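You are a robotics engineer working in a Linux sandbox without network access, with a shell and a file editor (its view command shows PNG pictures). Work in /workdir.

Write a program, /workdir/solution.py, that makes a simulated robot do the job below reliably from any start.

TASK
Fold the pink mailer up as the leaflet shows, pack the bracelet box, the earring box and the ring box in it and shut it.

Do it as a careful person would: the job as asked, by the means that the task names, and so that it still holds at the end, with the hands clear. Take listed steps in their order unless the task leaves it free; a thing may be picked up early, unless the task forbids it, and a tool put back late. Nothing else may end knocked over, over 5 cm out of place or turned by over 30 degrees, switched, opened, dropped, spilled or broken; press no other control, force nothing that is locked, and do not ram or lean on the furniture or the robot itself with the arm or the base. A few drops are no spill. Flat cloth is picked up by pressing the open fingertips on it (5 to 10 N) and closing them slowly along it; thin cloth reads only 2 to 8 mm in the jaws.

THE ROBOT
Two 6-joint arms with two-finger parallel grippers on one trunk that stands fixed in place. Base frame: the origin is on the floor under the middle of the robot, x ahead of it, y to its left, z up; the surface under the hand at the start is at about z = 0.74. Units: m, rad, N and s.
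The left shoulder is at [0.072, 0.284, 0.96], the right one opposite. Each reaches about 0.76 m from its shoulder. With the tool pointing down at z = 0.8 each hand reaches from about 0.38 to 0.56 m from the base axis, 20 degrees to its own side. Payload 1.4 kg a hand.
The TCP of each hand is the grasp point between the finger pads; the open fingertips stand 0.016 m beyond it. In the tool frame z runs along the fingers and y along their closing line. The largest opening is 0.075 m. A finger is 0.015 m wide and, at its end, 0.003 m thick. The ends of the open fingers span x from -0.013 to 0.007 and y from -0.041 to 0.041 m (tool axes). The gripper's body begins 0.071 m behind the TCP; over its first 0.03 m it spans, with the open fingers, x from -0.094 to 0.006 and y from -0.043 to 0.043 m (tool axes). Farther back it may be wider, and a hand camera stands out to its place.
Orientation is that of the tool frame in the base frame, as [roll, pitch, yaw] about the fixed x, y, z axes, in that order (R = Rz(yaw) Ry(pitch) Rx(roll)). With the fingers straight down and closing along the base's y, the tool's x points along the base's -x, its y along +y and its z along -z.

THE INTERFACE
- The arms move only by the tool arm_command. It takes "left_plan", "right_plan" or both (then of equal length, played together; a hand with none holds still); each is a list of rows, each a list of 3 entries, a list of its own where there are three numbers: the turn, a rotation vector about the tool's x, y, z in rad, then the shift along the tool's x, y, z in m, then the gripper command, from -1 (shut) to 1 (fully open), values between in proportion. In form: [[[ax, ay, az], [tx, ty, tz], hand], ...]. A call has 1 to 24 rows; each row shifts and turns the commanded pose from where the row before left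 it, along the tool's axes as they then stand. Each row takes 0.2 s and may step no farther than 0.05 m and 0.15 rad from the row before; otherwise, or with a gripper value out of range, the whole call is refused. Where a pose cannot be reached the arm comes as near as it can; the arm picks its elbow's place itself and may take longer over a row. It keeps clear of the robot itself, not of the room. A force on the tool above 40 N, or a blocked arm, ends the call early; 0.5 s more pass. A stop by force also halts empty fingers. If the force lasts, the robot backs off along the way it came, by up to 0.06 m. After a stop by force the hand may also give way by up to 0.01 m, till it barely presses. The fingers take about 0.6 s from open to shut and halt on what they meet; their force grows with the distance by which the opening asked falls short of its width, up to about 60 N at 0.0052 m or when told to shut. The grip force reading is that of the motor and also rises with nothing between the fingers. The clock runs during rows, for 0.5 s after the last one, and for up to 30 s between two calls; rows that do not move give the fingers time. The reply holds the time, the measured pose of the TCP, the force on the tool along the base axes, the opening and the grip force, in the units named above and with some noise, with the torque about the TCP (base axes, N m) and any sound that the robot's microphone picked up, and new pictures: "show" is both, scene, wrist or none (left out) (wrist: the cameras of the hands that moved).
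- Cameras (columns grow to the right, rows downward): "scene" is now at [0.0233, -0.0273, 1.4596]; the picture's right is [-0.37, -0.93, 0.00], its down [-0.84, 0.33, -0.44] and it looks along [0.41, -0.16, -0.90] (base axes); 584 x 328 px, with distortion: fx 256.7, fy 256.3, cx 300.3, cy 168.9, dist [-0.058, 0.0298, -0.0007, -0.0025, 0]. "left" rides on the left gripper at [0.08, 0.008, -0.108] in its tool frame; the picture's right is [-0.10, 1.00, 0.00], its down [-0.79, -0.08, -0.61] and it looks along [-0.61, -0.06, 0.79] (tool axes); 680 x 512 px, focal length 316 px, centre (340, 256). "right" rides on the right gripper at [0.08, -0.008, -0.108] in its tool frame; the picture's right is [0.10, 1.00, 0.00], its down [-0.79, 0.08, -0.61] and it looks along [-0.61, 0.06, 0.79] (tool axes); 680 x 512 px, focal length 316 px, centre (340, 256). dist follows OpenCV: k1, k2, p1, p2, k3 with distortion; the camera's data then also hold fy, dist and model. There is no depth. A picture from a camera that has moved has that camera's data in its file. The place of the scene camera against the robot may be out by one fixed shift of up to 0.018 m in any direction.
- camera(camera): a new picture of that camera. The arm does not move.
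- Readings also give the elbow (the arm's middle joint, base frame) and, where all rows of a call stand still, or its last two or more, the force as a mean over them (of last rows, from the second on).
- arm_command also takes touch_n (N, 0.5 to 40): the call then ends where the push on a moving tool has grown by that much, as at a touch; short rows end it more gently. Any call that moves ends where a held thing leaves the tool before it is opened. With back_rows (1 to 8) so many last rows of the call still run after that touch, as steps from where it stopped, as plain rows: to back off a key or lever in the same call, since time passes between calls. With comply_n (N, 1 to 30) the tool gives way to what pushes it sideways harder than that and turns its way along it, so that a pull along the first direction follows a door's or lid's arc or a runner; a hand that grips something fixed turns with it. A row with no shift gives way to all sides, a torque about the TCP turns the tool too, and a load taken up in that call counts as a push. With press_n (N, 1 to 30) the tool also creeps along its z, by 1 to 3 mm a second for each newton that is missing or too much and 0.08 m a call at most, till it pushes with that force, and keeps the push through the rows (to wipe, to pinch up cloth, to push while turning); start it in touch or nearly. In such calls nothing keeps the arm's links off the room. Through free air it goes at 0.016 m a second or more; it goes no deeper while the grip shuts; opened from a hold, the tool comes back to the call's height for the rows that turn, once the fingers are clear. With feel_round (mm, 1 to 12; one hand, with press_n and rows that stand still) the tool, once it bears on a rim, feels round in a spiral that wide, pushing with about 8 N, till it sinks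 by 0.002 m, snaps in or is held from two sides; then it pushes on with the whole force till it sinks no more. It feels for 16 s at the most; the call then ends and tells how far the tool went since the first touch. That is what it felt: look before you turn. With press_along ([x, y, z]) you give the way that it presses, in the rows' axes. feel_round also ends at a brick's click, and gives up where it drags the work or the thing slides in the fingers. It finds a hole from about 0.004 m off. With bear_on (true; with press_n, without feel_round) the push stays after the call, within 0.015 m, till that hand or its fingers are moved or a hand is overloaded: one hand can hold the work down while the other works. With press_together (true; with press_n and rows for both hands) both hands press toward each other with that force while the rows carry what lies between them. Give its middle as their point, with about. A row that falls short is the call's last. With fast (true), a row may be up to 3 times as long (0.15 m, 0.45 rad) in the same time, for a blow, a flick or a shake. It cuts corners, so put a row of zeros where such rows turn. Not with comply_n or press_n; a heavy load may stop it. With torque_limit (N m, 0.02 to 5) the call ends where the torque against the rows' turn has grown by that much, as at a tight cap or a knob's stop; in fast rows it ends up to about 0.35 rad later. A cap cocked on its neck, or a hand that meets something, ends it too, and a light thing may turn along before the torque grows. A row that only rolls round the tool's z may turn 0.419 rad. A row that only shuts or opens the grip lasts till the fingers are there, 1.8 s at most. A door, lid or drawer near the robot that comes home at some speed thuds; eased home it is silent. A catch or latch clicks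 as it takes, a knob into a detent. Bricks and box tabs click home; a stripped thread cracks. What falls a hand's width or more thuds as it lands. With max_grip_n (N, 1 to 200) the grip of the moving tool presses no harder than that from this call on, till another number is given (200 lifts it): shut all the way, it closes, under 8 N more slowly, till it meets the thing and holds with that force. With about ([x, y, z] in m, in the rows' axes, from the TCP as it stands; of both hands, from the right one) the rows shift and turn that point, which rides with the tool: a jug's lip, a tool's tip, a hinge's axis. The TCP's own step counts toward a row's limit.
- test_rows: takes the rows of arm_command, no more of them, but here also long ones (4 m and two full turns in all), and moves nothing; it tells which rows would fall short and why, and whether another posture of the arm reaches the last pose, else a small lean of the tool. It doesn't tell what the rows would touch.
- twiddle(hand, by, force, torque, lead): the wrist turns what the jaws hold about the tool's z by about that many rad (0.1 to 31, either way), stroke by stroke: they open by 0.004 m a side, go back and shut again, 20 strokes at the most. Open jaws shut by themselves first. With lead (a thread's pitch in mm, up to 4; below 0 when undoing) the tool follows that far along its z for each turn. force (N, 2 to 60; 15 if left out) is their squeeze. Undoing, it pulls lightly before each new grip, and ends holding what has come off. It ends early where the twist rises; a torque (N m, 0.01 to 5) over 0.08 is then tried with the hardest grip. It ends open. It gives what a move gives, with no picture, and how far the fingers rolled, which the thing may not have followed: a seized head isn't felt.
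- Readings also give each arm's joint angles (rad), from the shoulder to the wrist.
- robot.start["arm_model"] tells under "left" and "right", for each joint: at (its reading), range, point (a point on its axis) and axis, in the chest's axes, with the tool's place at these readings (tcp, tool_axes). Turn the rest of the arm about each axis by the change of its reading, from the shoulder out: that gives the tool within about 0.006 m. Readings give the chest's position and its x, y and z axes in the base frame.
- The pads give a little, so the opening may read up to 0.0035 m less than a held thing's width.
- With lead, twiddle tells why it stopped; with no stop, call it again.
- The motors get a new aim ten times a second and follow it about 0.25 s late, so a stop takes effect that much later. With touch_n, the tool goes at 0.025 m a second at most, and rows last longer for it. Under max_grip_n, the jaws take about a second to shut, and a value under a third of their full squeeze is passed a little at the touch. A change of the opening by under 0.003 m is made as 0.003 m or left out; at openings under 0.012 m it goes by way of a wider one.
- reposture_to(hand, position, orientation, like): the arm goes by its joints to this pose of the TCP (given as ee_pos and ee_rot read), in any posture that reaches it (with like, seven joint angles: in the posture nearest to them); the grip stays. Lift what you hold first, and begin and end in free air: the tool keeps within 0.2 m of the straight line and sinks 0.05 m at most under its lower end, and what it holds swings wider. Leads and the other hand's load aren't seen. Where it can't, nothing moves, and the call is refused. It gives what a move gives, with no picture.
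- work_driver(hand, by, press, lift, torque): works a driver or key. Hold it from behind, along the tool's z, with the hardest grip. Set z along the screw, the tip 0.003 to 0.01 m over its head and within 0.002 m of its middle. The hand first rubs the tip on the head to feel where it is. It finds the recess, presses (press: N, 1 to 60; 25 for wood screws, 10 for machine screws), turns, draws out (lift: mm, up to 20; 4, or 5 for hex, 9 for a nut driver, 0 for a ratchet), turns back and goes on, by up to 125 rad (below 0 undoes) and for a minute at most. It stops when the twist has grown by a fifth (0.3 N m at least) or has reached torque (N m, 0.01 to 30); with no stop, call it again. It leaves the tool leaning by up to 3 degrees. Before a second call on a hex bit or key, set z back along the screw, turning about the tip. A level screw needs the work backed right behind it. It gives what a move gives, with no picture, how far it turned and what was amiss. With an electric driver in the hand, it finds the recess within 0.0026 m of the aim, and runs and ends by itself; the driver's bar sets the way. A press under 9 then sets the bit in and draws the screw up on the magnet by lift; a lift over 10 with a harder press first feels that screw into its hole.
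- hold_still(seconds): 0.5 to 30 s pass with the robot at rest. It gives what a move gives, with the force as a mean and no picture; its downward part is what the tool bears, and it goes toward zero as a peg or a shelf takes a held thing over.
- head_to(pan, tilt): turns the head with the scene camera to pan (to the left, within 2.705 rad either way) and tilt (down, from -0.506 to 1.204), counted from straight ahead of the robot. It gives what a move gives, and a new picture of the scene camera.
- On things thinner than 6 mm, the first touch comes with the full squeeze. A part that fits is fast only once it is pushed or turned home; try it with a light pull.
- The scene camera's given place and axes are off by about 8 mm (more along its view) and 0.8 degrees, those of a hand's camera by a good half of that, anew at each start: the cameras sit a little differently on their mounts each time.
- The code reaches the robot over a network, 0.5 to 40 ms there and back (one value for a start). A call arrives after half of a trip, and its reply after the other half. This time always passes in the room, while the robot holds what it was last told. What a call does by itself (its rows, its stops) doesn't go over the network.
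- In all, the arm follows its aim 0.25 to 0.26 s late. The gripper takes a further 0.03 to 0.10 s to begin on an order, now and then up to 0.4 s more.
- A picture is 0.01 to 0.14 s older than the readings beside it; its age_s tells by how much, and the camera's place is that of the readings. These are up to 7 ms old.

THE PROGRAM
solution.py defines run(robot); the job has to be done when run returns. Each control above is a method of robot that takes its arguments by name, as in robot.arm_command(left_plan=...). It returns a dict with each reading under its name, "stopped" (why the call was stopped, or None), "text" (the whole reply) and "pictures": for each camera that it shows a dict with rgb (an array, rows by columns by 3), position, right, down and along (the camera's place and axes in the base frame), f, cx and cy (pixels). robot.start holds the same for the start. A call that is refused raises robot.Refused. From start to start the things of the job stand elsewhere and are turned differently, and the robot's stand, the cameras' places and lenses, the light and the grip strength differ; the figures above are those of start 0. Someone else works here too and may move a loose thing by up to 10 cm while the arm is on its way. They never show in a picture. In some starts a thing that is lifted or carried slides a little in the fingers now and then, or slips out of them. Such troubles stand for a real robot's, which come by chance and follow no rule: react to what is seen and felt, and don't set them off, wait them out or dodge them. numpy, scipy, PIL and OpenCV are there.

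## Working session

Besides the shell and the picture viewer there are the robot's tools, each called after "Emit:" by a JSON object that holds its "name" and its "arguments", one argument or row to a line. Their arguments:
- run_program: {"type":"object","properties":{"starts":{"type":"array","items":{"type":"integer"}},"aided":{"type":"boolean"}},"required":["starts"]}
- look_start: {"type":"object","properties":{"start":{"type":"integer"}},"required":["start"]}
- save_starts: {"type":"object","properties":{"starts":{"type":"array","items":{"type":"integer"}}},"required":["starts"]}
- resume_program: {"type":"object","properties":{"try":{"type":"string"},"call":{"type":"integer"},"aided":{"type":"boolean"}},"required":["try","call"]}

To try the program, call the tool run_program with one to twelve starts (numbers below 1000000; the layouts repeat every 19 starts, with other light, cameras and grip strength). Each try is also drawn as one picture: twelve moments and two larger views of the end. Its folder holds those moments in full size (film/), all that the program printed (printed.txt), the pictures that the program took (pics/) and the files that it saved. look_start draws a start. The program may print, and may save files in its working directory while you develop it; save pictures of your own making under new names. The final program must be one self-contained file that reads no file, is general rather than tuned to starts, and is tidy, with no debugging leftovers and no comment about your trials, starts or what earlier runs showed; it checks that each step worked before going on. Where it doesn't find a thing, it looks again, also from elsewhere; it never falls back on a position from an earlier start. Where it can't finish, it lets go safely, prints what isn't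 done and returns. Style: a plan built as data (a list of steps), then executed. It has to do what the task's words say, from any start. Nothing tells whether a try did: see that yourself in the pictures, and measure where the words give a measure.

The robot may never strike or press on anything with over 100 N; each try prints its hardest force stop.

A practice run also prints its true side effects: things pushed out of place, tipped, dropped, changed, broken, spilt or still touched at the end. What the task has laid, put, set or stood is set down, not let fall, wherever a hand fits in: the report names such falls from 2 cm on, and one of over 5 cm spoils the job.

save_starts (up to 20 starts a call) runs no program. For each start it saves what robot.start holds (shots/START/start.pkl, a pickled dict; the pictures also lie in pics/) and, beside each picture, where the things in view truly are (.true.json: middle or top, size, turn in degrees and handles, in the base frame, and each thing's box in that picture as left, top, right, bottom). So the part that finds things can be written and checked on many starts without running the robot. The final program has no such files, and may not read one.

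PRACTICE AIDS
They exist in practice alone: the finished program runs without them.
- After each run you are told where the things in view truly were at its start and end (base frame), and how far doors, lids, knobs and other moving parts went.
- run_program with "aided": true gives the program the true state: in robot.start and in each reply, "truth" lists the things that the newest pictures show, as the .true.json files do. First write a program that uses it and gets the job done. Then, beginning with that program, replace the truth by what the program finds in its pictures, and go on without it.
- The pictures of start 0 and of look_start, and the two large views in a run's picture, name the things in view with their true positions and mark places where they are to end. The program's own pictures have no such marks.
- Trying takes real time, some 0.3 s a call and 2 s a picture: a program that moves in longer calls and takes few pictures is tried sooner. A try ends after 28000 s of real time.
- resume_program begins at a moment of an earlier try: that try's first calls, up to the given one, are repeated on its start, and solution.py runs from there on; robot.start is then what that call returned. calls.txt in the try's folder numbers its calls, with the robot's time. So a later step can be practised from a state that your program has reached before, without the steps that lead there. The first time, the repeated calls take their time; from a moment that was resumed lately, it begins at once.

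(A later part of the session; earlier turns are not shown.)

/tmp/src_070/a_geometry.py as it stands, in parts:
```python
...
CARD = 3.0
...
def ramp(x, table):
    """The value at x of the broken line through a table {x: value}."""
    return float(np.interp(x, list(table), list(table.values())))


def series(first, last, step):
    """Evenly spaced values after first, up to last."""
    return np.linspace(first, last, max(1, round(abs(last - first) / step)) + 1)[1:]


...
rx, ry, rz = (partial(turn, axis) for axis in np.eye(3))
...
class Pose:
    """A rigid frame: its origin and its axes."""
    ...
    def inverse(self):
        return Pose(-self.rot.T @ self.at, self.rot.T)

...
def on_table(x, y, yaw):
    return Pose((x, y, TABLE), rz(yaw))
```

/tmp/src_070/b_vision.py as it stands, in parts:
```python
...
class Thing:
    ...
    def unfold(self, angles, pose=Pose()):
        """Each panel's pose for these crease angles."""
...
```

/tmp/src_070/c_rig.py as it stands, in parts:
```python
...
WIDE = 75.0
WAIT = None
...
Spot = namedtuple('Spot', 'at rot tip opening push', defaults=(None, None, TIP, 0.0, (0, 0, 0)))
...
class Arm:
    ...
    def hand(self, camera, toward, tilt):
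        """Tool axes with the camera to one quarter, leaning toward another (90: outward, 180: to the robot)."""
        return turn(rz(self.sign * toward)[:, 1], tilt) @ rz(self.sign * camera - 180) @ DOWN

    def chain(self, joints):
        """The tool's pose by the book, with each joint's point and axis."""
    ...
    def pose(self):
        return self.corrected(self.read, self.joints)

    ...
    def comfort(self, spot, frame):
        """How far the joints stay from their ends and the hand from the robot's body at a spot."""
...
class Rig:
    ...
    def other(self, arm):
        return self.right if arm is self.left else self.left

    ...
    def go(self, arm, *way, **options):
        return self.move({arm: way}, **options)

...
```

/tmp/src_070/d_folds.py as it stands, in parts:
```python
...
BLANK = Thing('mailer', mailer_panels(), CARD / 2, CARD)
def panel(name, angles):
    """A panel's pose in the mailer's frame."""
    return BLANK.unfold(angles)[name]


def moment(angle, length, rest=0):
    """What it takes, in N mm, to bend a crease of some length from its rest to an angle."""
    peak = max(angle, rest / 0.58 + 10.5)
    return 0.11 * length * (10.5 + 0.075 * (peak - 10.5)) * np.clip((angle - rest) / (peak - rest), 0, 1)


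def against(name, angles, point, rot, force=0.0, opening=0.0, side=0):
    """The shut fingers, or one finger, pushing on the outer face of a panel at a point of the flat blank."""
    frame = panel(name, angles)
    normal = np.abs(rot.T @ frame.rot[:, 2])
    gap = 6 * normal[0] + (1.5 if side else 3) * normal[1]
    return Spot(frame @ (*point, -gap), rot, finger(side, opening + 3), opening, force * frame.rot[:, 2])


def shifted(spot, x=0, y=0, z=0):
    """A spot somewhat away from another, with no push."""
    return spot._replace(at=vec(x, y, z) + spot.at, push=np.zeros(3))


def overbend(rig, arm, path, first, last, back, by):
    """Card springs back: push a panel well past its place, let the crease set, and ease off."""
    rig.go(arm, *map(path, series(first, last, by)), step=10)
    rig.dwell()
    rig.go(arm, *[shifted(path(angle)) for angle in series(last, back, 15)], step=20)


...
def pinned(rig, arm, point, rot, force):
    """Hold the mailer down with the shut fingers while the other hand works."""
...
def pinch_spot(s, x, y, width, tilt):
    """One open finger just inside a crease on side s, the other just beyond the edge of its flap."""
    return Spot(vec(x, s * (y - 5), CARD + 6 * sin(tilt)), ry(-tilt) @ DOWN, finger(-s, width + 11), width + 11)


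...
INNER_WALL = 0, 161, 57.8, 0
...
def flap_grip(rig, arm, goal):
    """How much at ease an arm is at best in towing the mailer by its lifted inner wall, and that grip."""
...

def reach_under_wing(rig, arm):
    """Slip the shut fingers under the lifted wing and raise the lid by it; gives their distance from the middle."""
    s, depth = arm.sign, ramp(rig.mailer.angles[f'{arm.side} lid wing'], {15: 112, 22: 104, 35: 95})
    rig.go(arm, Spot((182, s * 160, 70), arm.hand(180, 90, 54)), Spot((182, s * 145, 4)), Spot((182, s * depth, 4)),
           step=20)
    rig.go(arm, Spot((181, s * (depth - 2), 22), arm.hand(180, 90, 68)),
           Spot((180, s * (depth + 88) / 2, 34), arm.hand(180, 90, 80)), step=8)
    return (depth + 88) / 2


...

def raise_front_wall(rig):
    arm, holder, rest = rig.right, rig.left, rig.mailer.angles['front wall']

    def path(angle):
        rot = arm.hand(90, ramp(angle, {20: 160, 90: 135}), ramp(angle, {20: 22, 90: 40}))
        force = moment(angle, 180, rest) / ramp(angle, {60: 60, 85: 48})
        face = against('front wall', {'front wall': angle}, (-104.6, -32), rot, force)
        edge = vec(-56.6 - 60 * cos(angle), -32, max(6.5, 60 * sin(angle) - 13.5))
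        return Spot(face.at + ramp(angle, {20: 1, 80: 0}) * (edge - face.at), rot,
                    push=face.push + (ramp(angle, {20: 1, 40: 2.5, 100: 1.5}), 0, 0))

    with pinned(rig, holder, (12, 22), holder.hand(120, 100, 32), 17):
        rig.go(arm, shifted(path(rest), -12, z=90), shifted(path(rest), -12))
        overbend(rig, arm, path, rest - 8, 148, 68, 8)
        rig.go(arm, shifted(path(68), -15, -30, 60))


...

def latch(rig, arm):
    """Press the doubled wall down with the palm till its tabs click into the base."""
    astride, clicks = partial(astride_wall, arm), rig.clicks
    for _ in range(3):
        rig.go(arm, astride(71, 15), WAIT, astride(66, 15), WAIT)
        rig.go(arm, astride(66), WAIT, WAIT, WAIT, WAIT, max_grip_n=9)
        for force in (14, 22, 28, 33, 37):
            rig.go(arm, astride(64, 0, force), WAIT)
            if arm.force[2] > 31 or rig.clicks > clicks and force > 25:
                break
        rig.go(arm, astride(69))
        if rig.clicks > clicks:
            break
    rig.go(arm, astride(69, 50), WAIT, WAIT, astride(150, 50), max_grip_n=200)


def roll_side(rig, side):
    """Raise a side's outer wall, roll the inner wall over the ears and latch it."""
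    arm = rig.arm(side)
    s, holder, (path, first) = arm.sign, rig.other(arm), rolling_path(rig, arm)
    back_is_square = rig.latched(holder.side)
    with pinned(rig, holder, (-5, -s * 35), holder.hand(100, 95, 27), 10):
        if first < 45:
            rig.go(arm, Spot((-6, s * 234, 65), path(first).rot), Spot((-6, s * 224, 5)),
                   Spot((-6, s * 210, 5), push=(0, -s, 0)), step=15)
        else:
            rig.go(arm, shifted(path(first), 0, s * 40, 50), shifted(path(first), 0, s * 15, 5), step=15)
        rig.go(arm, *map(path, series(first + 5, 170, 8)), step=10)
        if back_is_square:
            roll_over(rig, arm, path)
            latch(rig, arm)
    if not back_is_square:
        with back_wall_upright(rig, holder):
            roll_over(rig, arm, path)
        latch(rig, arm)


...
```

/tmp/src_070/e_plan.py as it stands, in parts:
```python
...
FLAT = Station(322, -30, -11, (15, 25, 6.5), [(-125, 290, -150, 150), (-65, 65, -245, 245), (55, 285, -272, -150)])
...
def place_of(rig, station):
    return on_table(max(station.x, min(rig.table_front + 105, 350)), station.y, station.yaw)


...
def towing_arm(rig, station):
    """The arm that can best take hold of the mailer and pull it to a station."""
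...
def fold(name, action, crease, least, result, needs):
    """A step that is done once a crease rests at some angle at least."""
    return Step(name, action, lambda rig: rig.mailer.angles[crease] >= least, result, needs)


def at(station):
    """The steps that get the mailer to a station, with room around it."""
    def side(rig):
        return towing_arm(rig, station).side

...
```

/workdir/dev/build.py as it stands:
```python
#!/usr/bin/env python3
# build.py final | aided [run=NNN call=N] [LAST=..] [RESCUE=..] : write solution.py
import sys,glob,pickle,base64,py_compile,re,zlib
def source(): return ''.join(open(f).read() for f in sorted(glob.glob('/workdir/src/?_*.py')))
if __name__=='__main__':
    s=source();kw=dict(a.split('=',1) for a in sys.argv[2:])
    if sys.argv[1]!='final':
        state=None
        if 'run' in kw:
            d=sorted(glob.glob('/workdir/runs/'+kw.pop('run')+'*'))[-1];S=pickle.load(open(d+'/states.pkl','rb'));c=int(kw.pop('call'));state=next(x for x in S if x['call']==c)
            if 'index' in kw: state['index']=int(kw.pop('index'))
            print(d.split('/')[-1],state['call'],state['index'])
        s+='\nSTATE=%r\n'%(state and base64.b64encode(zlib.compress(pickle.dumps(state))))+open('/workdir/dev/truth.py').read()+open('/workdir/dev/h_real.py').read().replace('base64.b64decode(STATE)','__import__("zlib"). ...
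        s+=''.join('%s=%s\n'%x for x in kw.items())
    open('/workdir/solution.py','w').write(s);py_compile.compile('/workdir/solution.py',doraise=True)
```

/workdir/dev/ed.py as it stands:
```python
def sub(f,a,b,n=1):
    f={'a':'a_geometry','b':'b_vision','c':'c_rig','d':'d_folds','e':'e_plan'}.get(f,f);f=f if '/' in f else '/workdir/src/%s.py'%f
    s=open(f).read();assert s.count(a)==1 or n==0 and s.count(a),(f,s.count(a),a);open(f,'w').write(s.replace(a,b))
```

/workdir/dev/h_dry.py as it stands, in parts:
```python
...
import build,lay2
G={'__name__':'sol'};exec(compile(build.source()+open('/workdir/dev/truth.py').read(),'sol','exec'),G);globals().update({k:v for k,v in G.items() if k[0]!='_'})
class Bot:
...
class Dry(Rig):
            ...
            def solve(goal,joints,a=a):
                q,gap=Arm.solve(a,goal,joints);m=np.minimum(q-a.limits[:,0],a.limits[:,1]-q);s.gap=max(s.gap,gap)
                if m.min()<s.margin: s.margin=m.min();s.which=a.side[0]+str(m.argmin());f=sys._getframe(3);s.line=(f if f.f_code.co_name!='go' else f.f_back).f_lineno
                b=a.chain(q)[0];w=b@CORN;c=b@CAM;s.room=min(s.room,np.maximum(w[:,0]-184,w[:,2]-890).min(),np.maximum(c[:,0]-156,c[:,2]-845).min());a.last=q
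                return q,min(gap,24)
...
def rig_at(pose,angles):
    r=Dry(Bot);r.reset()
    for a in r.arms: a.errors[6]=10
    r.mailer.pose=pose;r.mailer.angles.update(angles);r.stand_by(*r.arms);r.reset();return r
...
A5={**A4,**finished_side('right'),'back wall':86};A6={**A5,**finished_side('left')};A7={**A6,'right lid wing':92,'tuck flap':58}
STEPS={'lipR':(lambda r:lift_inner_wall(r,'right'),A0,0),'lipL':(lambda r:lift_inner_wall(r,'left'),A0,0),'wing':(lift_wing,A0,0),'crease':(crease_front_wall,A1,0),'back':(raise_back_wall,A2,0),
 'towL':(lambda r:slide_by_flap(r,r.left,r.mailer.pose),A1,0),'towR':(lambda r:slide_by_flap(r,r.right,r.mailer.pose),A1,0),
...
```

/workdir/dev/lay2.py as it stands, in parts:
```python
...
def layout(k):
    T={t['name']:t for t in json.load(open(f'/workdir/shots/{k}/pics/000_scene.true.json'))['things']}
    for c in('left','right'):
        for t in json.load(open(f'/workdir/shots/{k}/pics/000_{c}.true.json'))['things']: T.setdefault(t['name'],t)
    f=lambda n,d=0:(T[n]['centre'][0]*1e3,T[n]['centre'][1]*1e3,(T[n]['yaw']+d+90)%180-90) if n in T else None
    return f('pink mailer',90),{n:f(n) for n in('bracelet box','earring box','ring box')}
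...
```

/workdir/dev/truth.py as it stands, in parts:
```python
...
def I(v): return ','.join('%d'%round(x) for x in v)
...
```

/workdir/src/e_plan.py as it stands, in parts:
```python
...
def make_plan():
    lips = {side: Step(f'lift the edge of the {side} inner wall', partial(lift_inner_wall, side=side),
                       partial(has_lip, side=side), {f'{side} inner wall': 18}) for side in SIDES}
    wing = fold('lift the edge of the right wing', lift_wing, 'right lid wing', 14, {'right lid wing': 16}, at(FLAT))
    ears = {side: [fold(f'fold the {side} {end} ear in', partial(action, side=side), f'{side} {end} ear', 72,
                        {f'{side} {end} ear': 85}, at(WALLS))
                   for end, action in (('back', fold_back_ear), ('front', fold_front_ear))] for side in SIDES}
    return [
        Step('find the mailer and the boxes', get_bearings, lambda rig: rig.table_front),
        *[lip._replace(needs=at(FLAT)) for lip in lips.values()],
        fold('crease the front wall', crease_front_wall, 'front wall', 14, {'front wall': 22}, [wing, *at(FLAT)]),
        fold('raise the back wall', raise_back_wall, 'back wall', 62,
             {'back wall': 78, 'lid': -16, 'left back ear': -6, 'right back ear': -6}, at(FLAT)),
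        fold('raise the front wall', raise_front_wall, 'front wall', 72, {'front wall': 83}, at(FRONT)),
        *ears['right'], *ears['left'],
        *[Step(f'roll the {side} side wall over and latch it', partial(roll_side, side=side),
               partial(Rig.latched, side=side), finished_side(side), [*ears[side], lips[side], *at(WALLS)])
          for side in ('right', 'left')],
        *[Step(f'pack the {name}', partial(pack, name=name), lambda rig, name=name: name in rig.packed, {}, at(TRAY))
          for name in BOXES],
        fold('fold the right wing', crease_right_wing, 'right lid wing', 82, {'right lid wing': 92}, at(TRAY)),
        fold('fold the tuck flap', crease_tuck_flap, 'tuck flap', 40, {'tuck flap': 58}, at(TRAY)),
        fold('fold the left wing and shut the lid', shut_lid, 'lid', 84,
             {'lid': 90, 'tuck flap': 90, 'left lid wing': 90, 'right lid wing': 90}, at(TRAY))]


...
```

```bash
cd /workdir/dev && cat > /tmp/e.py <<'EOF'
import sys;sys.path.insert(0,'/workdir/dev')
from ed import sub
s=open('/workdir/src/d_folds.py').read()
a=s.index('def reach_under_wing');b=s.index('def raise_front_wall')
s=s[:a]+'''def lift_by_wing(rig, crease, held, top, rest):
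    """Take the lid by its lifted wing and bend a crease to an angle, while the panel beyond it is held down."""
    arm, wing = rig.right, 'right lid wing'

    def grip(angle, opening=0):
        angles = {'back wall': angle / 8, 'lid': angle / 30, crease: angle, wing: 36}
        frame = panel(held, angles).inverse() @ panel(wing, angles)
        return Spot(frame @ (184, -113, CARD / 2), frame.rot @ arm.hand(180, 90, 90), opening=opening)

    first = max(0, rig.mailer.angles[crease] - 8)
    rig.go(arm, shifted(grip(first, 35), 0, -40, 60), shifted(grip(first, 35), 0, -30))
    rig.go(arm, grip(first, 35), WAIT, step=8)
    rig.go(arm, grip(first), WAIT, WAIT, max_grip_n=40)
    rig.go(arm, *map(grip, series(first, top, 5)), WAIT, *map(grip, series(top, rest, 6)), step=20)
    rig.go(arm, grip(rest, 30), WAIT, shifted(grip(rest, 30), 0, -45, 15), max_grip_n=200)


def crease_front_wall(rig):
    """With the front wall held flat, lift the rest of the blank: afterwards the wall stands up a little."""
    with pinned(rig, rig.left, (-76, 40), rig.left.hand(90, 90, 35), 13):
        lift_by_wing(rig, 'front wall', 'front wall', 56 + 4 * rig.attempt, 10)


def base_held(rig):
    return pinned(rig, rig.left, (-12, 15), rig.left.hand(90, 132, 34), 13)


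def crease_back_wall(rig):
    with base_held(rig):
        lift_by_wing(rig, 'back wall', 'base', 66 + 3 * rig.attempt, 26)


def raise_back_wall(rig):
    arm, first = rig.right, max(17, rig.mailer.angles['back wall'] - 12)

    def path(angle):
        lever = ramp(angle, {20: 125, 60: 75, 130: 64})
        rot = arm.hand(180, ramp(angle, {30: 90, 90: 85, 130: 90}), ramp(angle, {30: 80, 60: 72}))
        return against('back wall', {'back wall': angle}, (56.6 + lever, -62), rot, 0.6 + moment(angle, 180) / lever)

    with base_held(rig):
        rig.go(arm, shifted(path(first), y=-100), shifted(path(first)))
        overbend(rig, arm, path, first, 132, 70, 7)
        rig.go(arm, shifted(path(70), 10, -100))


'''+s[b:]
a=s.index('def latch');b=s.index('def roll_side')
s=s[:a]+'''def latch(rig, arm):
    """Press the doubled wall down with the palm till its tabs click home; a firm grip would hold it back."""
    astride, clicks, force = partial(astride_wall, arm), rig.clicks, 18
    rig.go(arm, astride(71, 13), WAIT, astride(66, 13), WAIT, max_grip_n=25)
    for opening in (13, 13, 9, 9, 0) * 3:
        rig.go(arm, astride(64, opening, force), WAIT, WAIT)
        if rig.clicks > clicks and force > 25:
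            break
        force += np.clip(29 - arm.force[2], -5, 5)
    rig.go(arm, astride(69, None))
    rig.go(arm, astride(69, WIDE), WAIT, WAIT, shifted(astride(170, WIDE), y=14 * arm.sign), max_grip_n=200)


'''+s[b:]
open('/workdir/src/d_folds.py','w').write(s)
sub('d',"with pinned(rig, holder, (12, 22), holder.hand(120, 100, 32), 17):","with pinned(rig, holder, (12, 22), holder.hand(120, 100, 32), 16):")
sub('e',"""        fold('raise the back wall', raise_back_wall, 'back wall', 62,
             {'back wall': 78, 'lid': -16, 'left back ear': -6, 'right back ear': -6}, at(FLAT)),""",
"""        fold('raise the back wall', raise_back_wall, 'back wall', 62,
             {'back wall': 78, 'lid': -16, 'left back ear': -6, 'right back ear': -6}, [back_crease, *at(FLAT)]),""")
sub('e',"""    ears = {side""","""    back_crease = fold('crease the back wall', crease_back_wall, 'back wall', 22, {'back wall': 28}, [wing, *at(FLAT)])
    ears = {side""")
EOF
python3 /tmp/e.py && python3 - <<'EOF'
from ed import sub
sub('/workdir/dev/h_dry.py',"'back':(raise_back_wall,A2,0),","'bcrease':(crease_back_wall,A2,0),'back':(raise_back_wall,{**A2,'back wall':27},0),")
EOF
./h_dry.py -1 "[(322,-30,-11),(305,-55,-17),(340,-5,-5),(305,-5,-17),(340,-55,-5),(350,-30,-11),(365,-5,-5),(365,-55,-17),(365,-5,-17)]" "wing crease bcrease back"
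```

```text
                        wing        crease       bcrease          back
   322,-30,-11      22r3  76 @918      12r2  11 @1005       8r2  14 @1005       8r4  14 @1033
   305,-55,-17      26r3  67 @918       7r2  -2 @1005  g6   0r2  -1 @1005       8r4 -11 @1033
     340,-5,-5      13r3  99 @918      20r2  27 @1005      18r3  26 @1005       8r4  26 @1033
    305,-5,-17      13r3  67 @918       7r2  -2 @1005  g1   0r2  -1 @1005       7r3 -11 @864
    340,-55,-5      32r3  99 @918      20r2  26 @1005      19r2  25 @1005  g4   0r3  25 @1033
   350,-30,-11      17r3  89 @918      16r2  39 @1005      15r2  33 @1005       8r4  33 @1033
     365,-5,-5 g66   0r2  99 @918      24r2  52 @1005      21r3  43 @1005       8r4  43 @1033
   365,-55,-17      18r3  95 @918      14r2  56 @1005      12r2  49 @1005       8r4  49 @1033
    365,-5,-17      13r3  95 @918      15r2  55 @1005      10r3  49 @1005       9r4  49 @1033
```

```bash
cd /workdir/dev && ./h_local.py first=3 last=4 state="'lips'" mailer="(320,-31,-10)" rest="{'right lid wing':15}" layout=15 put="{'bracelet box':(445,-416,0),'earring box':(266,-380,90)}" verbose=1 2>&1 | cut -c1-220
```

```text
    stand_by l(-9,215,151) F(-3,0,1) w-0 r(-9,-215,150) F(4,0,-1) w-0 Li=18 Ri=18 Rw=15 
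    pinned l(-78,44,6) F(-1,2,9) w-0 Li=18 Ri=18 Rw=15 Lm0~fw:4 Lp0~fw:6
    bear l(-78,43,6) F(-1,4,17) w-0 Li=18 Ri=18 Rw=15 Lm0~fw:6 Lp0~fw:8
    lift_by_wing r(184,-138,20) F(0,-1,1) w35 Li=18 Ri=18 Rw=15 Lm0~fw:7 Lp0~fw:8
    lift_by_wing r(184,-108,19) F(5,-2,-2) w35 Li=18 Ri=18 Rw=16 Lm0~fw:7 Lp0~fw:8 Rm1~rlw:1
    lift_by_wing r(184,-107,19) F(3,-1,-2) w3 Li=18 Ri=18 Rw=36 Lm0~fw:6 Lp0~fw:7 Rm0~rlw:6 Rm1~rlw:6 Rp0~rlw:10 Rp1~rlw:10
    lift_by_wing r(178,-108,65) F(-3,0,2) w3 Li=18 Ri=18 Rw=36 f=11 lid=2 Lm0~fw:8 Lp0~fw:8 Rm0~rlw:10 Rm1~rlw:10 Rp0~rlw:15 Rp1~rlw:12
    lift_by_wing r(176,-153,78) F(0,0,-2) w30 Li=18 Ri=18 Rw=18 f=15 Lm0~fw:8 Lp0~fw:6
    pinned l(-79,63,91) F(1,-2,-2) w-0 Li=18 Ri=18 Rw=18 f=21 Lm0~fw:7 Lp0~fw:5
   3  24s crease the front wall: M322,-34,-10 Li=18 Ri=18 Rw=18 f=21
    stand_by l(-10,214,150) F(-5,0,0) w-0 r(-10,-215,150) F(-3,-1,-1) w-0 Li=18 Ri=18 Rw=18 f=21 
    pinned l(-15,19,6) F(-2,4,10) w-0 Li=18 Ri=18 Rw=18 f=21 Lm0~base:10
    bear l(-14,18,6) F(-3,4,17) w-0 Li=18 Ri=18 Rw=18 f=21 Lm0~base:15
    lift_by_wing r(184,-138,20) F(0,-1,1) w35 Li=18 Ri=18 Rw=18 f=21 Lm0~base:16
    lift_by_wing r(184,-107,20) F(5,-2,-2) w35 Li=18 Ri=18 Rw=18 f=21 Lm0~base:15 Rm1~rlw:0
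    lift_by_wing r(185,-107,19) F(3,-1,-2) w3 Li=18 Ri=18 Rw=36 f=21 Lm0~base:17 Rm0~rlw:9 Rm1~rlw:8 Rp0~rlw:9 Rp1~rlw:11
    lift_by_wing r(164,-109,75) F(-4,-1,2) w3 Li=18 Ri=18 Rw=36 b=26 f=22 Lm0~base:17 Rm0~rlw:8 Rm1~rlw:10 Rp0~rlw:14 Rp1~rlw:10
    lift_by_wing r(162,-153,88) F(0,0,-2) w30 Li=18 Ri=18 Rw=18 b=28 f=22 Lm0~base:14 Rm1~rlw:1
    pinned l(-29,33,90) F(0,-2,-1) w-0 Li=18 Ri=18 Rw=18 b=28 f=22 Lm0~base:12
  31  20s crease the back wall: M323,-37,-10 Li=18 Ri=18 Rw=18 b=28 f=22
    stand_by l(-10,215,150) F(-5,0,0) w-0 r(-10,-215,150) F(-4,0,0) w-0 Li=18 Ri=18 Rw=18 b=28 f=22 
    pinned l(-15,19,6) F(-2,4,10) w-0 Li=18 Ri=18 Rw=18 b=28 f=22 Lm0~base:9
    bear l(-14,18,6) F(-3,4,16) w-0 Li=18 Ri=18 Rw=18 b=28 f=22 Lm0~base:15
    raise_back_wall r(178,-61,34) F(1,-1,2) w-0 Li=18 Ri=18 Rw=18 b=27 f=22 Lm0~base:15 Rbody~rlw:3
    overbend r(26,-62,57) F(7,-4,9) w-0 Li=18 Ri=18 Rw=14 b=130 f=22 lid=-28 tuck=-9 Lm0~base:17 Lwrist2~tf:5 Rbody~rlw:10 Rm0~lid:8 Rm1~lid:9 Rm1~rlw:2 Rp0~lid:3 Rp1~lid:3 Rp1~rlw:4 Rp2~rlw:5
    overbend r(89,-61,68) F(-3,2,3) w-0 Li=18 Ri=18 Rw=14 b=76 f=22 Lm0~base:16 Lwrist2~tf:10 Rm0~lid:3 Rm1~lid:6 Rm1~rlw:1 Rp0~lid:1
    raise_back_wall r(100,-163,69) F(-3,3,2) w-0 Li=18 Ri=18 Rw=14 b=76 f=22 Lm0~base:14
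    pinned l(-31,32,89) F(0,-2,-1) w-0 Li=18 Ri=18 Rw=14 b=76 f=22 Lm0~base:14
  56  28s raise the back wall: M324,-37,-10 Li=18 Ri=18 Rw=15 b=76 f=22 Lwrist2~tf
    stand_by l(-10,215,150) F(-5,0,0) w-0 r(-10,-215,149) F(2,-2,-2) w-0 Li=18 Ri=18 Rw=15 b=76 f=22 
end 88s real 19s
```

```bash
cd /workdir/dev && python3 - <<'EOF'
from ed import sub
sub('d',"(56.6 + lever, -62), rot, 0.6","(56.6 + lever, -66), rot, 0.6")
sub('d',"pinned(rig, rig.left, (-12, 15), rig.left.hand(90, 132, 34), 13)","pinned(rig, rig.left, eval(__import__('os').environ.get('P','(-12,15)')), rig.left.hand(*eval(__import__('os').environ.get('H','(90,132,34)'))), 13)")
EOF
cat > /tmp/k.sh <<'EOF'
P=$1 H=$2 ./h_local.py first=4 last=4 state="'lips'" mailer="$3" rest="{'right lid wing':18,'back wall':28,'front wall':20}" layout=15 put="{'bracelet box':(445,-416,0),'earring box':(266,-380,90)}" verbose=1 2>&1 | grep -E "overbend|raise the|pinned|Trouble|STOP|Trying" | sed 's/[LR]i=[0-9]* //g;s/R[a-z0-9]*~[a-z]*:[0-9]* *//g;s/ r([^)]*) F([^)]*) w-*0//' | tr -s ' ' | tr '\n' '|' | cut -c1-420 | sed "s/^/$1 $2 $3: /"; echo
EOF
for h in "-12,15 90,132,34" "-12,25 90,120,42" "-12,25 100,105,40" "-12,30 120,100,36" "-15,25 90,132,44" "-12,25 110,120,42"; do echo $h "(322,-30,-11)"; done | xargs -P2 -L1 bash /tmp/k.sh
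```

```text
-12,15 90,132,34 (322,-30,-11):  pinned l(-15,19,6) F(-2,4,10) w-0 Rw=18 b=25 f=20 Lm0~base:9| overbend Rw=14 b=129 f=20 lid=-28 tuck=-9 Lm0~base:17 Lwrist2~tf:3 | overbend Rw=14 b=76 f=20 Lm0~base:24 Lwrist2~tf:8 | pinned l(-30,32,89) F(0,-2,-1) w-0 Rw=14 b=75 f=20 lid=2 Lm0~base:13| 3 28s raise the back wall: M321,-30,-12 Rw=14 b=75 f=20 lid=2 Lwrist2~tf|

-12,25 90,120,42 (322,-30,-11):  pinned l(-15,28,7) F(-2,4,13) w-0 Rw=18 b=25 f=20 Lm0~base:12| overbend Rw=14 b=127 f=20 lid=-29 tuck=-9 Lm0~base:16 Lwrist2~tf:5 | overbend Rw=14 b=74 f=20 Lm0~base:16 Lwrist2~tf:7 | pinned l(-28,48,88) F(1,-2,-2) w-0 Rw=14 b=74 f=20 Lm0~base:12| 3 28s raise the back wall: M320,-31,-12 Rw=14 b=74 f=19 Lwrist2~tf|

-12,25 100,105,40 (322,-30,-11):  pinned l(-15,28,7) F(-2,3,9) w-0 Rw=18 b=25 f=20 Lm0~base:10| overbend Rw=16 b=118 f=19 lid=-39 tuck=-8 Lm0~base:19 Lwrist2~tf:3 | overbend Rw=16 b=68 f=19 Lm0~base:17 Lwrist2~tf:2 | pinned l(-22,50,88) F(1,-1,-1) w-0 Rw=16 b=67 f=19 lid=2 Lm0~base:16| 3 28s raise the back wall: M316,-31,-15 Rw=16 b=67 f=19 lid=2 Lwrist2~tf|

-15,25 90,132,44 (322,-30,-11):  pinned l(-18,28,7) F(-2,4,14) w-0 Rw=18 b=25 f=20 Lm0~base:11| overbend Rw=14 b=129 f=20 lid=-16 tuck=-10 Lm0~base:14 Lwrist2~tf:3 | overbend Rw=14 b=76 f=19 Lm0~base:15 Lwrist2~tf:10 | pinned l(-36,46,87) F(0,-2,-3) w-0 Rw=14 b=75 f=19 Lm0~base:12| 3 28s raise the back wall: M322,-31,-12 Rw=14 b=75 f=19 Lwrist2~tf|

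-12,25 110,120,42 (322,-30,-11):  pinned l(-15,28,7) F(-2,4,12) w-0 Rw=18 b=25 f=20 Lm0~base:11| overbend Rw=14 b=118 f=20 lid=-26 tuck=-2 Lbody~lid:4 Lm0~base:17 Lwrist2~tf:3 | overbend Rw=15 b=70 f=19 Lbody~lid:4 Lm0~base:16 Lwrist2~tf:5 | pinned l(-28,48,88) F(1,-2,-2) w-0 Rw=15 b=68 f=19 Lm0~base:13| 3 28s raise the back wall: M320,-31,-13 Rw=15 b=68 f=19 Lwrist2~tf|

-12,30 120,100,36 (322,-30,-11):  pinned l(-14,34,7) F(-2,2,8) w-0 Rw=18 b=25 f=20 Lp0~base:12| overbend Rw=27 b=95 f=19 lid=-24 Lbody~lid:7 Lp0~base:25 Lwrist2~tf:3 | overbend Rw=19 b=59 f=19 lid=3 Lbody~lid:5 Lp0~base:20 Lwrist2~tf:1 | pinned l(-19,53,90) F(1,-1,-1) w-0 Rw=18 b=52 f=19 Lp0~base:17| 3 27s raise the back wall: M306,-28,-21 Rw=18 b=52 f=19 Lwrist2~tf| pinned Rw=18 b=52 f=19 | pinned Lo=3 Lt=5 Rw=18 b=50 f=19 Lm0~liw:9 Lm1~liw:10 Lp0~
```

```bash
cd /workdir/dev && grep -h "leant" ../runs/069*/dev.txt ../runs/070*/dev.txt ../runs/068*/dev.txt | cut -c1-150 | awk '{print $3, $0}' | sort | cut -d' ' -f2- | head -20; cat > /tmp/w.py <<'EOF'
import sys;sys.path.insert(0,'/workdir/dev')
from h_dry import *
for P,H in [((-12,15),(90,132,34)),((-15,25),(90,132,44)),((-15,40),(90,125,50)),((-15,40),(75,125,46)),((-15,40),(90,140,50)),((-15,50),(90,132,40)),((-20,60),(90,132,36))]:
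    r=rig_at(on_table(322,-30,-11),A2);a=r.left;sp=Spot((*P,5),a.hand(*H));r.go(a,sp);T,p,ax=a.chain(a.joints);M=r.mailer.pose.inverse()
    print(P,H,'elbow',I(M@p[2]),'P3',I(M@p[3]),'P4',I(M@p[4]),'P5',I(M@p[5]),'ax4',M.rot@ax[4],'q',I(a.joints),'comfort %.0f'%a.comfort(sp,r.mailer.pose),'cam',I(M@(T@(88,8,-118))),'motor',I(M@(T@(-94,0,-75))))
for b,l in((120,-25),(130,-28),(140,-34)):
    f=BLANK.unfold({'back wall':b,'lid':l,'tuck flap':-5});print(b,I(f['lid']@(227,81,0)),I(f['tuck flap']@(261,77,0)),I(f['tuck flap']@(281,58,0)),I(f['left lid wing']@(201,133,0)),I(f['left lid wing']@(166,133,0)))
EOF
python3 /tmp/w.py
```

```text
    137 346s pinned  l(-30,36,89) F(2,-1,-3) w0  the left forearm leant on something, up to 10 N :: 317,-22,-3 b=80 lid=-15
    161 398s pinned  l(-35,38,82) F(0,0,-5) w0  the left forearm leant on something, up to 12 N
    185 446s pinned  l(-32,35,86) F(0,0,-3) w0  the left forearm leant on something, up to 8 N :: 347,-37,-5 Lbe=-7 Rbe=-7 b=81 lid=-17
    133 332s raise_back_wall  r(27,-63,51) F(9,-16,10) w0  the left forearm leant on something, up to 7 N :: 315,-21,-3 Lbe=-10 Rbe=-10 b=140 lid=-32
    135 344s raise_back_wall  r(89,-62,68) F(-3,1,2) w0  the left forearm leant on something, up to 12 N :: 317,-22,-3 Lbe=-9 Rbe=-9 b=139 lid=-30
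    136 345s raise_back_wall  r(100,-163,69) F(-2,3,2) w0  the left forearm leant on something, up to 10 N :: 317,-22,-3 Lbe=-8 Rbe=-8 b=138 lid=-30
    157 384s raise_back_wall  r(29,-65,50) F(10,-16,11) w0  the left forearm leant on something, up to 7 N
    159 396s raise_back_wall  r(89,-64,68) F(-4,1,2) w0  the left forearm leant on something, up to 11 N
    160 397s raise_back_wall  r(98,-163,66) F(-3,3,2) w0  the left forearm leant on something, up to 12 N
    181 432s raise_back_wall  r(26,-62,50) F(10,-12,9) w0  the left forearm leant on something, up to 6 N :: 343,-36,-5 Lbe=-12 Rbe=-12 b=141 lid=-34
    183 443s raise_back_wall  r(89,-61,67) F(0,1,1) w0  the left forearm leant on something, up to 11 N :: 344,-37,-5 Lbe=-14 Rbe=-14 b=140 lid=-34
    184 444s raise_back_wall  r(99,-162,68) F(-3,3,3) w0  the left forearm leant on something, up to 10 N :: 345,-37,-5 Lbe=-12 Rbe=-12 b=139 lid=-33
(-12, 15) (90, 132, 34) elbow -217,171,452 P3 -122,77,238 P4 -69,24,200 P5 -78,32,149 ax4 [ 0.6 -0.6  0.6] q 56,28,133,-17,88,-45 comfort 39 cam -54,146,85 motor -61,-37,124
(-15, 25) (90, 132, 44) elbow -213,173,451 P3 -152,114,214 P4 -94,59,189 P5 -97,60,136 ax4 [ 0.5 -0.5  0.7] q 55,29,145,-39,87,-45 comfort 30 cam -65,165,62 motor -78,-12,123
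(-15, 40) (90, 125, 50) elbow -196,181,447 P3 -156,151,200 P4 -90,103,182 P5 -95,95,130 ax4 [ 0.5 -0.4  0.8] q 48,31,152,-52,76,-47 comfort 23 cam -58,188,42 motor -78,22,126
(-15, 40) (75, 125, 46) elbow -204,180,450 P3 -156,142,206 P4 -93,92,183 P5 -100,88,130 ax4 [ 0.5 -0.4  0.7] q 50,29,150,-46,78,-61 comfort 22 cam -38,185,64 motor -95,14,115
(-15, 40) (90, 140, 50) elbow -206,158,442 P3 -178,130,192 P4 -121,71,177 P5 -117,71,124 ax4 [ 0.4 -0.4  0.8] q 57,33,152,-56,94,-46 comfort 23 cam -79,178,54 motor -93,1,114
(-15, 50) (90, 132, 40) elbow -217,187,458 P3 -144,126,224 P4 -84,76,194 P5 -91,78,141 ax4 [ 0.6 -0.5  0.7] q 51,26,146,-32,85,-48 comfort 29 cam -62,187,71 motor -72,8,124
(-20, 60) (90, 132, 36) elbow -222,193,461 P3 -138,125,233 P4 -79,77,198 P5 -89,81,146 ax4 [ 0.6 -0.5  0.6] q 50,24,144,-25,85,-49 comfort 31 cam -63,193,80 motor -72,12,124
120 18,81,163 18,77,197 18,58,217 20,133,138 23,133,103
130 -4,81,156 -8,77,189 -10,58,209 2,133,130 9,133,96
140 -19,81,146 -25,77,180 -29,58,199 -12,133,121 -2,133,88
```

```bash
cd /workdir/dev && for h in "-15,25 90,145,46" "-15,15 90,140,50" "-15,35 90,140,50" "-15,10 90,150,48" "-15,10 100,145,48" "-15,0 90,145,50"; do echo $h "(322,-30,-11)"; done | xargs -P2 -L1 bash /tmp/k.sh; for h in "-15,15 90,140,50" "-15,10 90,150,48"; do for m in "(305,-55,-17)" "(305,-5,-17)" "(365,-5,-5)"; do echo $h $m; done; done | xargs -P2 -L1 bash /tmp/k.sh
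```

```text
-15,25 90,145,46 (322,-30,-11):  pinned l(-19,27,7) F(-4,3,13) w-0 Rw=18 b=25 f=20 Lbody~KEEP:30 Lm0~base:11 Lmotor~KEEP:0| overbend Rw=14 b=130 f=20 lid=-6 tuck=-3 Lbody~lid:1 Lm0~base:14 Lmotor~KEEP:15 Lwrist2~tf:3 | overbend Rw=14 b=77 f=20 Lbody~lid:1 Lm0~base:14 Lmotor~KEEP:21 Lwrist2~tf:6 | pinned l(-39,43,86) F(2,-1,-3) w-0 Rw=14 b=76 f=20 Lbody~KEEP:10 Lm0~base:12| 3 28s raise the back wall: M322,-31,-12 Rw=14 b=76 f=20 Lbody~KEEP Lmotor~KE

-15,15 90,140,50 (322,-30,-11):  pinned l(-18,17,8) F(-3,3,13) w-0 Rw=18 b=25 f=20 Lbody~KEEP:31 Lm0~base:11 Lmotor~KEEP:12| overbend Rw=14 b=130 f=20 lid=-6 Lbody~KEEP:0 Lbody~lid:3 Lm0~base:13 Lmotor~KEEP:20 Lwrist2~tf:4 | overbend Rw=14 b=77 f=20 Lbody~KEEP:1 Lbody~lid:2 Lm0~base:12 Lmotor~KEEP:20 Lwrist2~tf:4 | pinned l(-39,36,84) F(2,-1,-3) w-0 Rw=14 b=76 f=20 Lbody~KEEP:12 Lm0~base:11| 3 28s raise the back wall: M322,-31,-11 Rw=14 b=76 f=20 L

-15,35 90,140,50 (322,-30,-11):  pinned l(-19,37,8) F(-4,3,13) w-0 Rw=18 b=25 f=20 Lbody~KEEP:27 Lm0~base:11 Lmotor~KEEP:8| overbend Rw=14 b=130 f=20 lid=-5 tuck=-2 Lbody~lid:1 Lm0~base:13 Lmotor~KEEP:16 Lwrist2~tf:3 | overbend Rw=14 b=76 f=20 Lbody~lid:1 Lm0~base:13 Lmotor~KEEP:17 Lwrist2~tf:5 | pinned l(-38,55,85) F(2,-1,-4) w-0 Rw=14 b=76 f=20 Lbody~KEEP:8 Lm0~base:11| 3 28s raise the back wall: M321,-31,-12 Rw=14 b=76 f=20 Lbody~KEEP Lmotor~KEE

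-15,10 90,150,48 (322,-30,-11):  pinned l(-18,12,7) F(-3,3,12) w-0 Rw=18 b=25 f=20 Lbody~KEEP:42 Lm0~base:10 Lm2~KEEP:10 Lmotor~KEEP:33| overbend Rw=14 b=132 f=20 lid=-4 Lbody~KEEP:5 Lbody~lid:2 Lm0~base:13 Lmotor~KEEP:35 | overbend Rw=14 b=78 f=20 Lbody~KEEP:6 Lbody~lid:2 Lm0~base:12 Lmotor~KEEP:36 Lwrist2~KEEP:13 | pinned l(-41,27,84) F(2,-1,-3) w-0 Rw=14 b=77 f=20 Lbody~KEEP:20 Lm0~base:11| 3 28s raise the back wall: M321,-31,-12 Rw=14 b=77 f=20

-15,10 100,145,48 (322,-30,-11):  pinned l(-18,12,8) F(-3,3,13) w-0 Rw=18 b=25 f=20 Lbody~KEEP:13 Lm0~base:11 Lmotor~KEEP:2| overbend Rw=14 b=128 f=20 lid=-9 Lbody~lid:3 Lm0~base:14 Lmotor~KEEP:18 | overbend Rw=14 b=75 f=20 Lbody~lid:3 Lm0~base:13 Lmotor~KEEP:18 | pinned l(-39,29,85) F(2,-1,-3) w-0 Rw=14 b=74 f=20 Lbody~KEEP:4 Lm0~base:10| 3 28s raise the back wall: M322,-31,-11 Rw=14 b=74 f=20 Lbody~KEEP Lmotor~KEEP|

-15,0 90,145,50 (322,-30,-11):  pinned l(-18,2,7) F(-3,3,12) w-0 Rw=18 b=25 f=20 Lbody~KEEP:41 Lm0~base:10 Lm2~KEEP:9 Lmotor~KEEP:30| overbend Rw=14 b=131 f=20 lid=-4 Lbody~KEEP:6 Lbody~lid:2 Lm0~base:13 Lmotor~KEEP:32 Lwrist2~KEEP:10 | overbend Rw=14 b=78 f=20 Lbody~KEEP:7 Lbody~lid:2 Lm0~base:12 Lmotor~KEEP:33 Lwrist~KEEP:45 Lwrist2~KEEP:11 | pinned l(-40,19,83) F(2,-1,-3) w-0 Rw=14 b=77 f=20 Lbody~KEEP:20 Lm0~base:10 Lmotor~KEEP:24| 3 28s raise

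-15,15 90,140,50 (305,-5,-17):  pinned Rw=18 b=25 f=20 | pinned Lo=3 Lt=5 Rw=18 b=22 f=20 Lm0~liw:9 Lm1~liw:11 Lp0~liw:11 Lp1~liw:10 | pinned l(-18,17,8) F(-3,3,13) w-0 Rw=18 b=23 f=19 Lbody~KEEP:34 Lm0~base:11 Lm2~KEEP:3 Lmotor~KEEP:15| overbend Rw=14 b=130 f=19 lid=-6 Lbody~KEEP:3 Lbody~lid:2 Lm0~base:13 Lmotor~KEEP:24 Lwrist2~tf:4 | overbend Rw=14 b=77 f=19 Lbody~KEEP:4 Lbody~lid:2 Lm0~base:12 Lmotor~KEEP:24 Lwrist2~tf:3 | pinned l(-39,36,84) F

-15,15 90,140,50 (305,-55,-17):  pinned Rw=18 b=25 f=20 | pinned Lo=3 Lt=5 Rw=18 b=23 f=20 Lm0~liw:9 Lm1~liw:11 Lp0~liw:11 Lp1~liw:10 | pinned l(-18,17,8) F(-3,3,13) w-0 Rw=18 b=23 f=19 Lbody~KEEP:36 Lm0~base:11 Lm2~KEEP:4 Lmotor~KEEP:17| overbend Rw=14 b=131 f=19 lid=-6 Lbody~KEEP:5 Lbody~lid:2 Lm0~base:13 Lmotor~KEEP:25 Lwrist2~tf:3 | overbend Rw=14 b=77 f=19 Lbody~KEEP:5 Lbody~lid:2 Lm0~base:12 Lmotor~KEEP:25 Lwrist2~tf:2 | pinned l(-39,36,84) F

-15,15 90,140,50 (365,-5,-5):  pinned l(-3,48,6) F(-1,2,6) w-0 Rw=18 b=25 f=20 Lm0~base:7| pinned l(-3,62,98) F(0,-1,-1) w-0 Ro=4 Rt=5 Rw=18 b=24 f=20 Lm0~base:10 | pinned l(-18,17,8) F(-4,3,13) w-0 Rw=18 b=22 f=20 Lbody~KEEP:28 Lm0~base:11 Lmotor~KEEP:8| overbend Rw=14 b=131 f=19 lid=-6 tuck=-2 Lbody~lid:2 Lm0~base:13 Lmotor~KEEP:17 Lwrist2~tf:5 | overbend Rw=14 b=77 f=19 Lbody~lid:1 Lm0~base:12 Lmotor~KEEP:17 Lwrist2~tf:6 | pinned l(-39,36,84) 

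-15,10 90,150,48 (305,-55,-17):  pinned Rw=18 b=25 f=20 | pinned Lo=3 Lt=5 Rw=18 b=23 f=20 Lm0~liw:9 Lm1~liw:11 Lp0~liw:11 Lp1~liw:10 | pinned l(-18,12,7) F(-3,3,12) w-0 Rw=18 b=23 f=19 Lbody~KEEP:47 Lm0~base:10 Lm2~KEEP:15 Lmotor~KEEP:37 Lwrist2~KEEP:3| overbend Rw=14 b=132 f=19 lid=-4 Lbody~KEEP:10 Lbody~lid:2 Lm0~base:13 Lmotor~KEEP:40 Lwrist2~KEEP:5 | overbend Rw=14 b=78 f=19 Lbody~KEEP:11 Lbody~lid:2 Lm0~base:12 Lmotor~KEEP:40 Lwrist2~KEEP:19 

-15,10 90,150,48 (305,-5,-17):  pinned Rw=18 b=25 f=20 | pinned Lo=3 Lt=5 Rw=18 b=22 f=20 Lm0~liw:9 Lm1~liw:11 Lp0~liw:11 Lp1~liw:10 | pinned l(-18,12,7) F(-3,3,12) w-0 Rw=18 b=23 f=19 Lbody~KEEP:45 Lm0~base:10 Lm2~KEEP:13 Lmotor~KEEP:36 Lwrist2~KEEP:1| overbend Rw=14 b=132 f=19 lid=-4 Lbody~KEEP:9 Lbody~lid:2 Lm0~base:13 Lmotor~KEEP:39 Lwrist2~KEEP:4 | overbend Rw=14 b=78 f=19 Lbody~KEEP:9 Lbody~lid:2 Lm0~base:13 Lmotor~KEEP:39 Lwrist2~KEEP:17 | 

-15,10 90,150,48 (365,-5,-5):  pinned l(-3,48,6) F(-1,2,6) w-0 Rw=18 b=25 f=20 Lm0~base:7| pinned l(-3,62,98) F(0,-1,-1) w-0 Ro=4 Rt=5 Rw=18 b=24 f=20 Lm0~base:10 | pinned l(-18,12,7) F(-3,3,12) w-0 Rw=18 b=22 f=20 Lbody~KEEP:40 Lm0~base:10 Lm2~KEEP:8 Lmotor~KEEP:30| overbend Rw=14 b=132 f=19 lid=-4 Lbody~KEEP:5 Lbody~lid:2 Lm0~base:13 Lmotor~KEEP:32 | overbend Rw=14 b=78 f=19 Lbody~KEEP:5 Lbody~lid:2 Lm0~base:12 Lmotor~KEEP:33 Lwrist2~KEEP:10 | 
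```

```bash
cd /workdir/dev && python3 - <<'EOF'
from ed import sub
sub('d',"pinned(rig, rig.left, eval(__import__('os').environ.get('P','(-12,15)')), rig.left.hand(*eval(__import__('os').environ.get('H','(90,132,34)'))), 13)","pinned(rig, rig.left, (-12, 15), rig.left.hand(90, 132, 34), 13)")
EOF
cat > /tmp/w.py <<'EOF'
import sys;sys.path.insert(0,'/workdir/dev')
from h_dry import *
for k in range(19):
    m,b=lay2.layout(k);r=rig_at(on_table(m[0]+8,m[1],m[2]),{});r.table_front=250 if k in(2,3,4,6,11,12,13,18) else 185
    out=[]
    for a in r.arms:
        sp=pinch_spot(a.sign,*INNER_WALL);here=r.mailer.pose
        c=[a.comfort(sp._replace(rot=rx(a.sign*t)@sp.rot),here) for t in(0,24,44)]
        q=a.solve(Pose(here@sp.at-here.rot@sp.rot@sp.tip,here.rot@sp.rot),a.joints)[0]
        h=r.other(a);pin=h.comfort(Spot((0,-a.sign*45,5),h.hand(90,95,27)),here)
        out.append('%s pinch %s elbow %3.0f grip %4.0f pin %3.0f'%(a.side[0],'%4.0f%4.0f%4.0f'%tuple(c),q[2],flap_grip(r,a,place_of(r,FLAT))[0],pin))
    print('%2d %14s'%(k,I(m)),' | '.join(out),towing_arm(r,FLAT).side)
EOF
python3 /tmp/w.py
```

```text
 0   290,-159,-19 l pinch   42  18 -17 elbow  83 grip   10 pin  18 | r pinch   11  13  10 elbow 148 grip   -7 pin  65 left
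 1    341,-65,-21 l pinch   43  31  12 elbow  84 grip   10 pin  37 | r pinch   23  44  21 elbow 138 grip    5 pin  52 left
 2      464,28,27 l pinch   55  25 -10 elbow 109 grip   10 pin  31 | r pinch  -11   4  -1 elbow   6 grip  -18 pin  69 left
 3     363,-55,23 l pinch   40  28  -2 elbow 124 grip    8 pin  32 | r pinch   45  47  42 elbow  89 grip   -1 pin  61 left
 4    443,-67,-15 l pinch   25   1 -20 elbow  48 grip    8 pin  64 | r pinch   53  33   8 elbow 106 grip   10 pin  49 left
 5    308,-196,16 l pinch   11  11 -41 elbow 104 grip   -2 pin  15 | r pinch   57  51  44 elbow 114 grip   -4 pin  60 left
 6      369,-6,17 l pinch   52  34   7 elbow 123 grip   10 pin  46 | r pinch   46  39  25 elbow  90 grip   10 pin  54 right
 7     356,71,-17 l pinch   50  49  41 elbow  99 grip    9 pin  64 | r pinch   48  27  -6 elbow 119 grip    8 pin  37 right
 8    277,-49,-10 l pinch   55  39  16 elbow 117 grip   10 pin  29 | r pinch   11  13   6 elbow 144 grip   -0 pin  50 left
 9      367,22,31 l pinch   27  36  10 elbow 137 grip   -7 pin  33 | r pinch   35  36  29 elbow  68 grip  -19 pin  46 left
10    395,-130,22 l pinch   52  13 -37 elbow 103 grip   10 pin  19 | r pinch   42  52  44 elbow  82 grip  -29 pin  70 left
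11     450,103,-3 l pinch   42  37  24 elbow  83 grip    9 pin  59 | r pinch   36  -1 -40 elbow  71 grip   10 pin  43 right
12     420,-23,15 l pinch   53  25  -7 elbow 106 grip   10 pin  42 | r pinch   38  33  20 elbow  75 grip    2 pin  70 left
13       421,5,-7 l pinch   43  30  10 elbow  84 grip   10 pin  69 | r pinch   50  28   1 elbow  99 grip   10 pin  54 right
14     262,-155,6 l pinch   11  13 -19 elbow 115 grip    7 pin  23 | r pinch   25  19  15 elbow 136 grip    8 pin  27 left
15      319,62,16 l pinch   14  30  24 elbow 140 grip    8 pin  60 | r pinch   49  34  12 elbow  98 grip    8 pin  34 right
16    258,-134,14 l pinch   11  13 -10 elbow 125 grip   -7 pin  27 | r pinch   44  36  25 elbow 131 grip    4 pin  13 right
17     325,25,-35 l pinch   44  50  44 elbow  86 grip    8 pin  47 | r pinch    8  13   9 elbow 143 grip  -16 pin  26 left
18   380,-184,-33 l pinch  -24 -34 -34 elbow   5 grip    8 pin  33 | r pinch   37  49  28 elbow 137 grip   -7 pin  26 right
```

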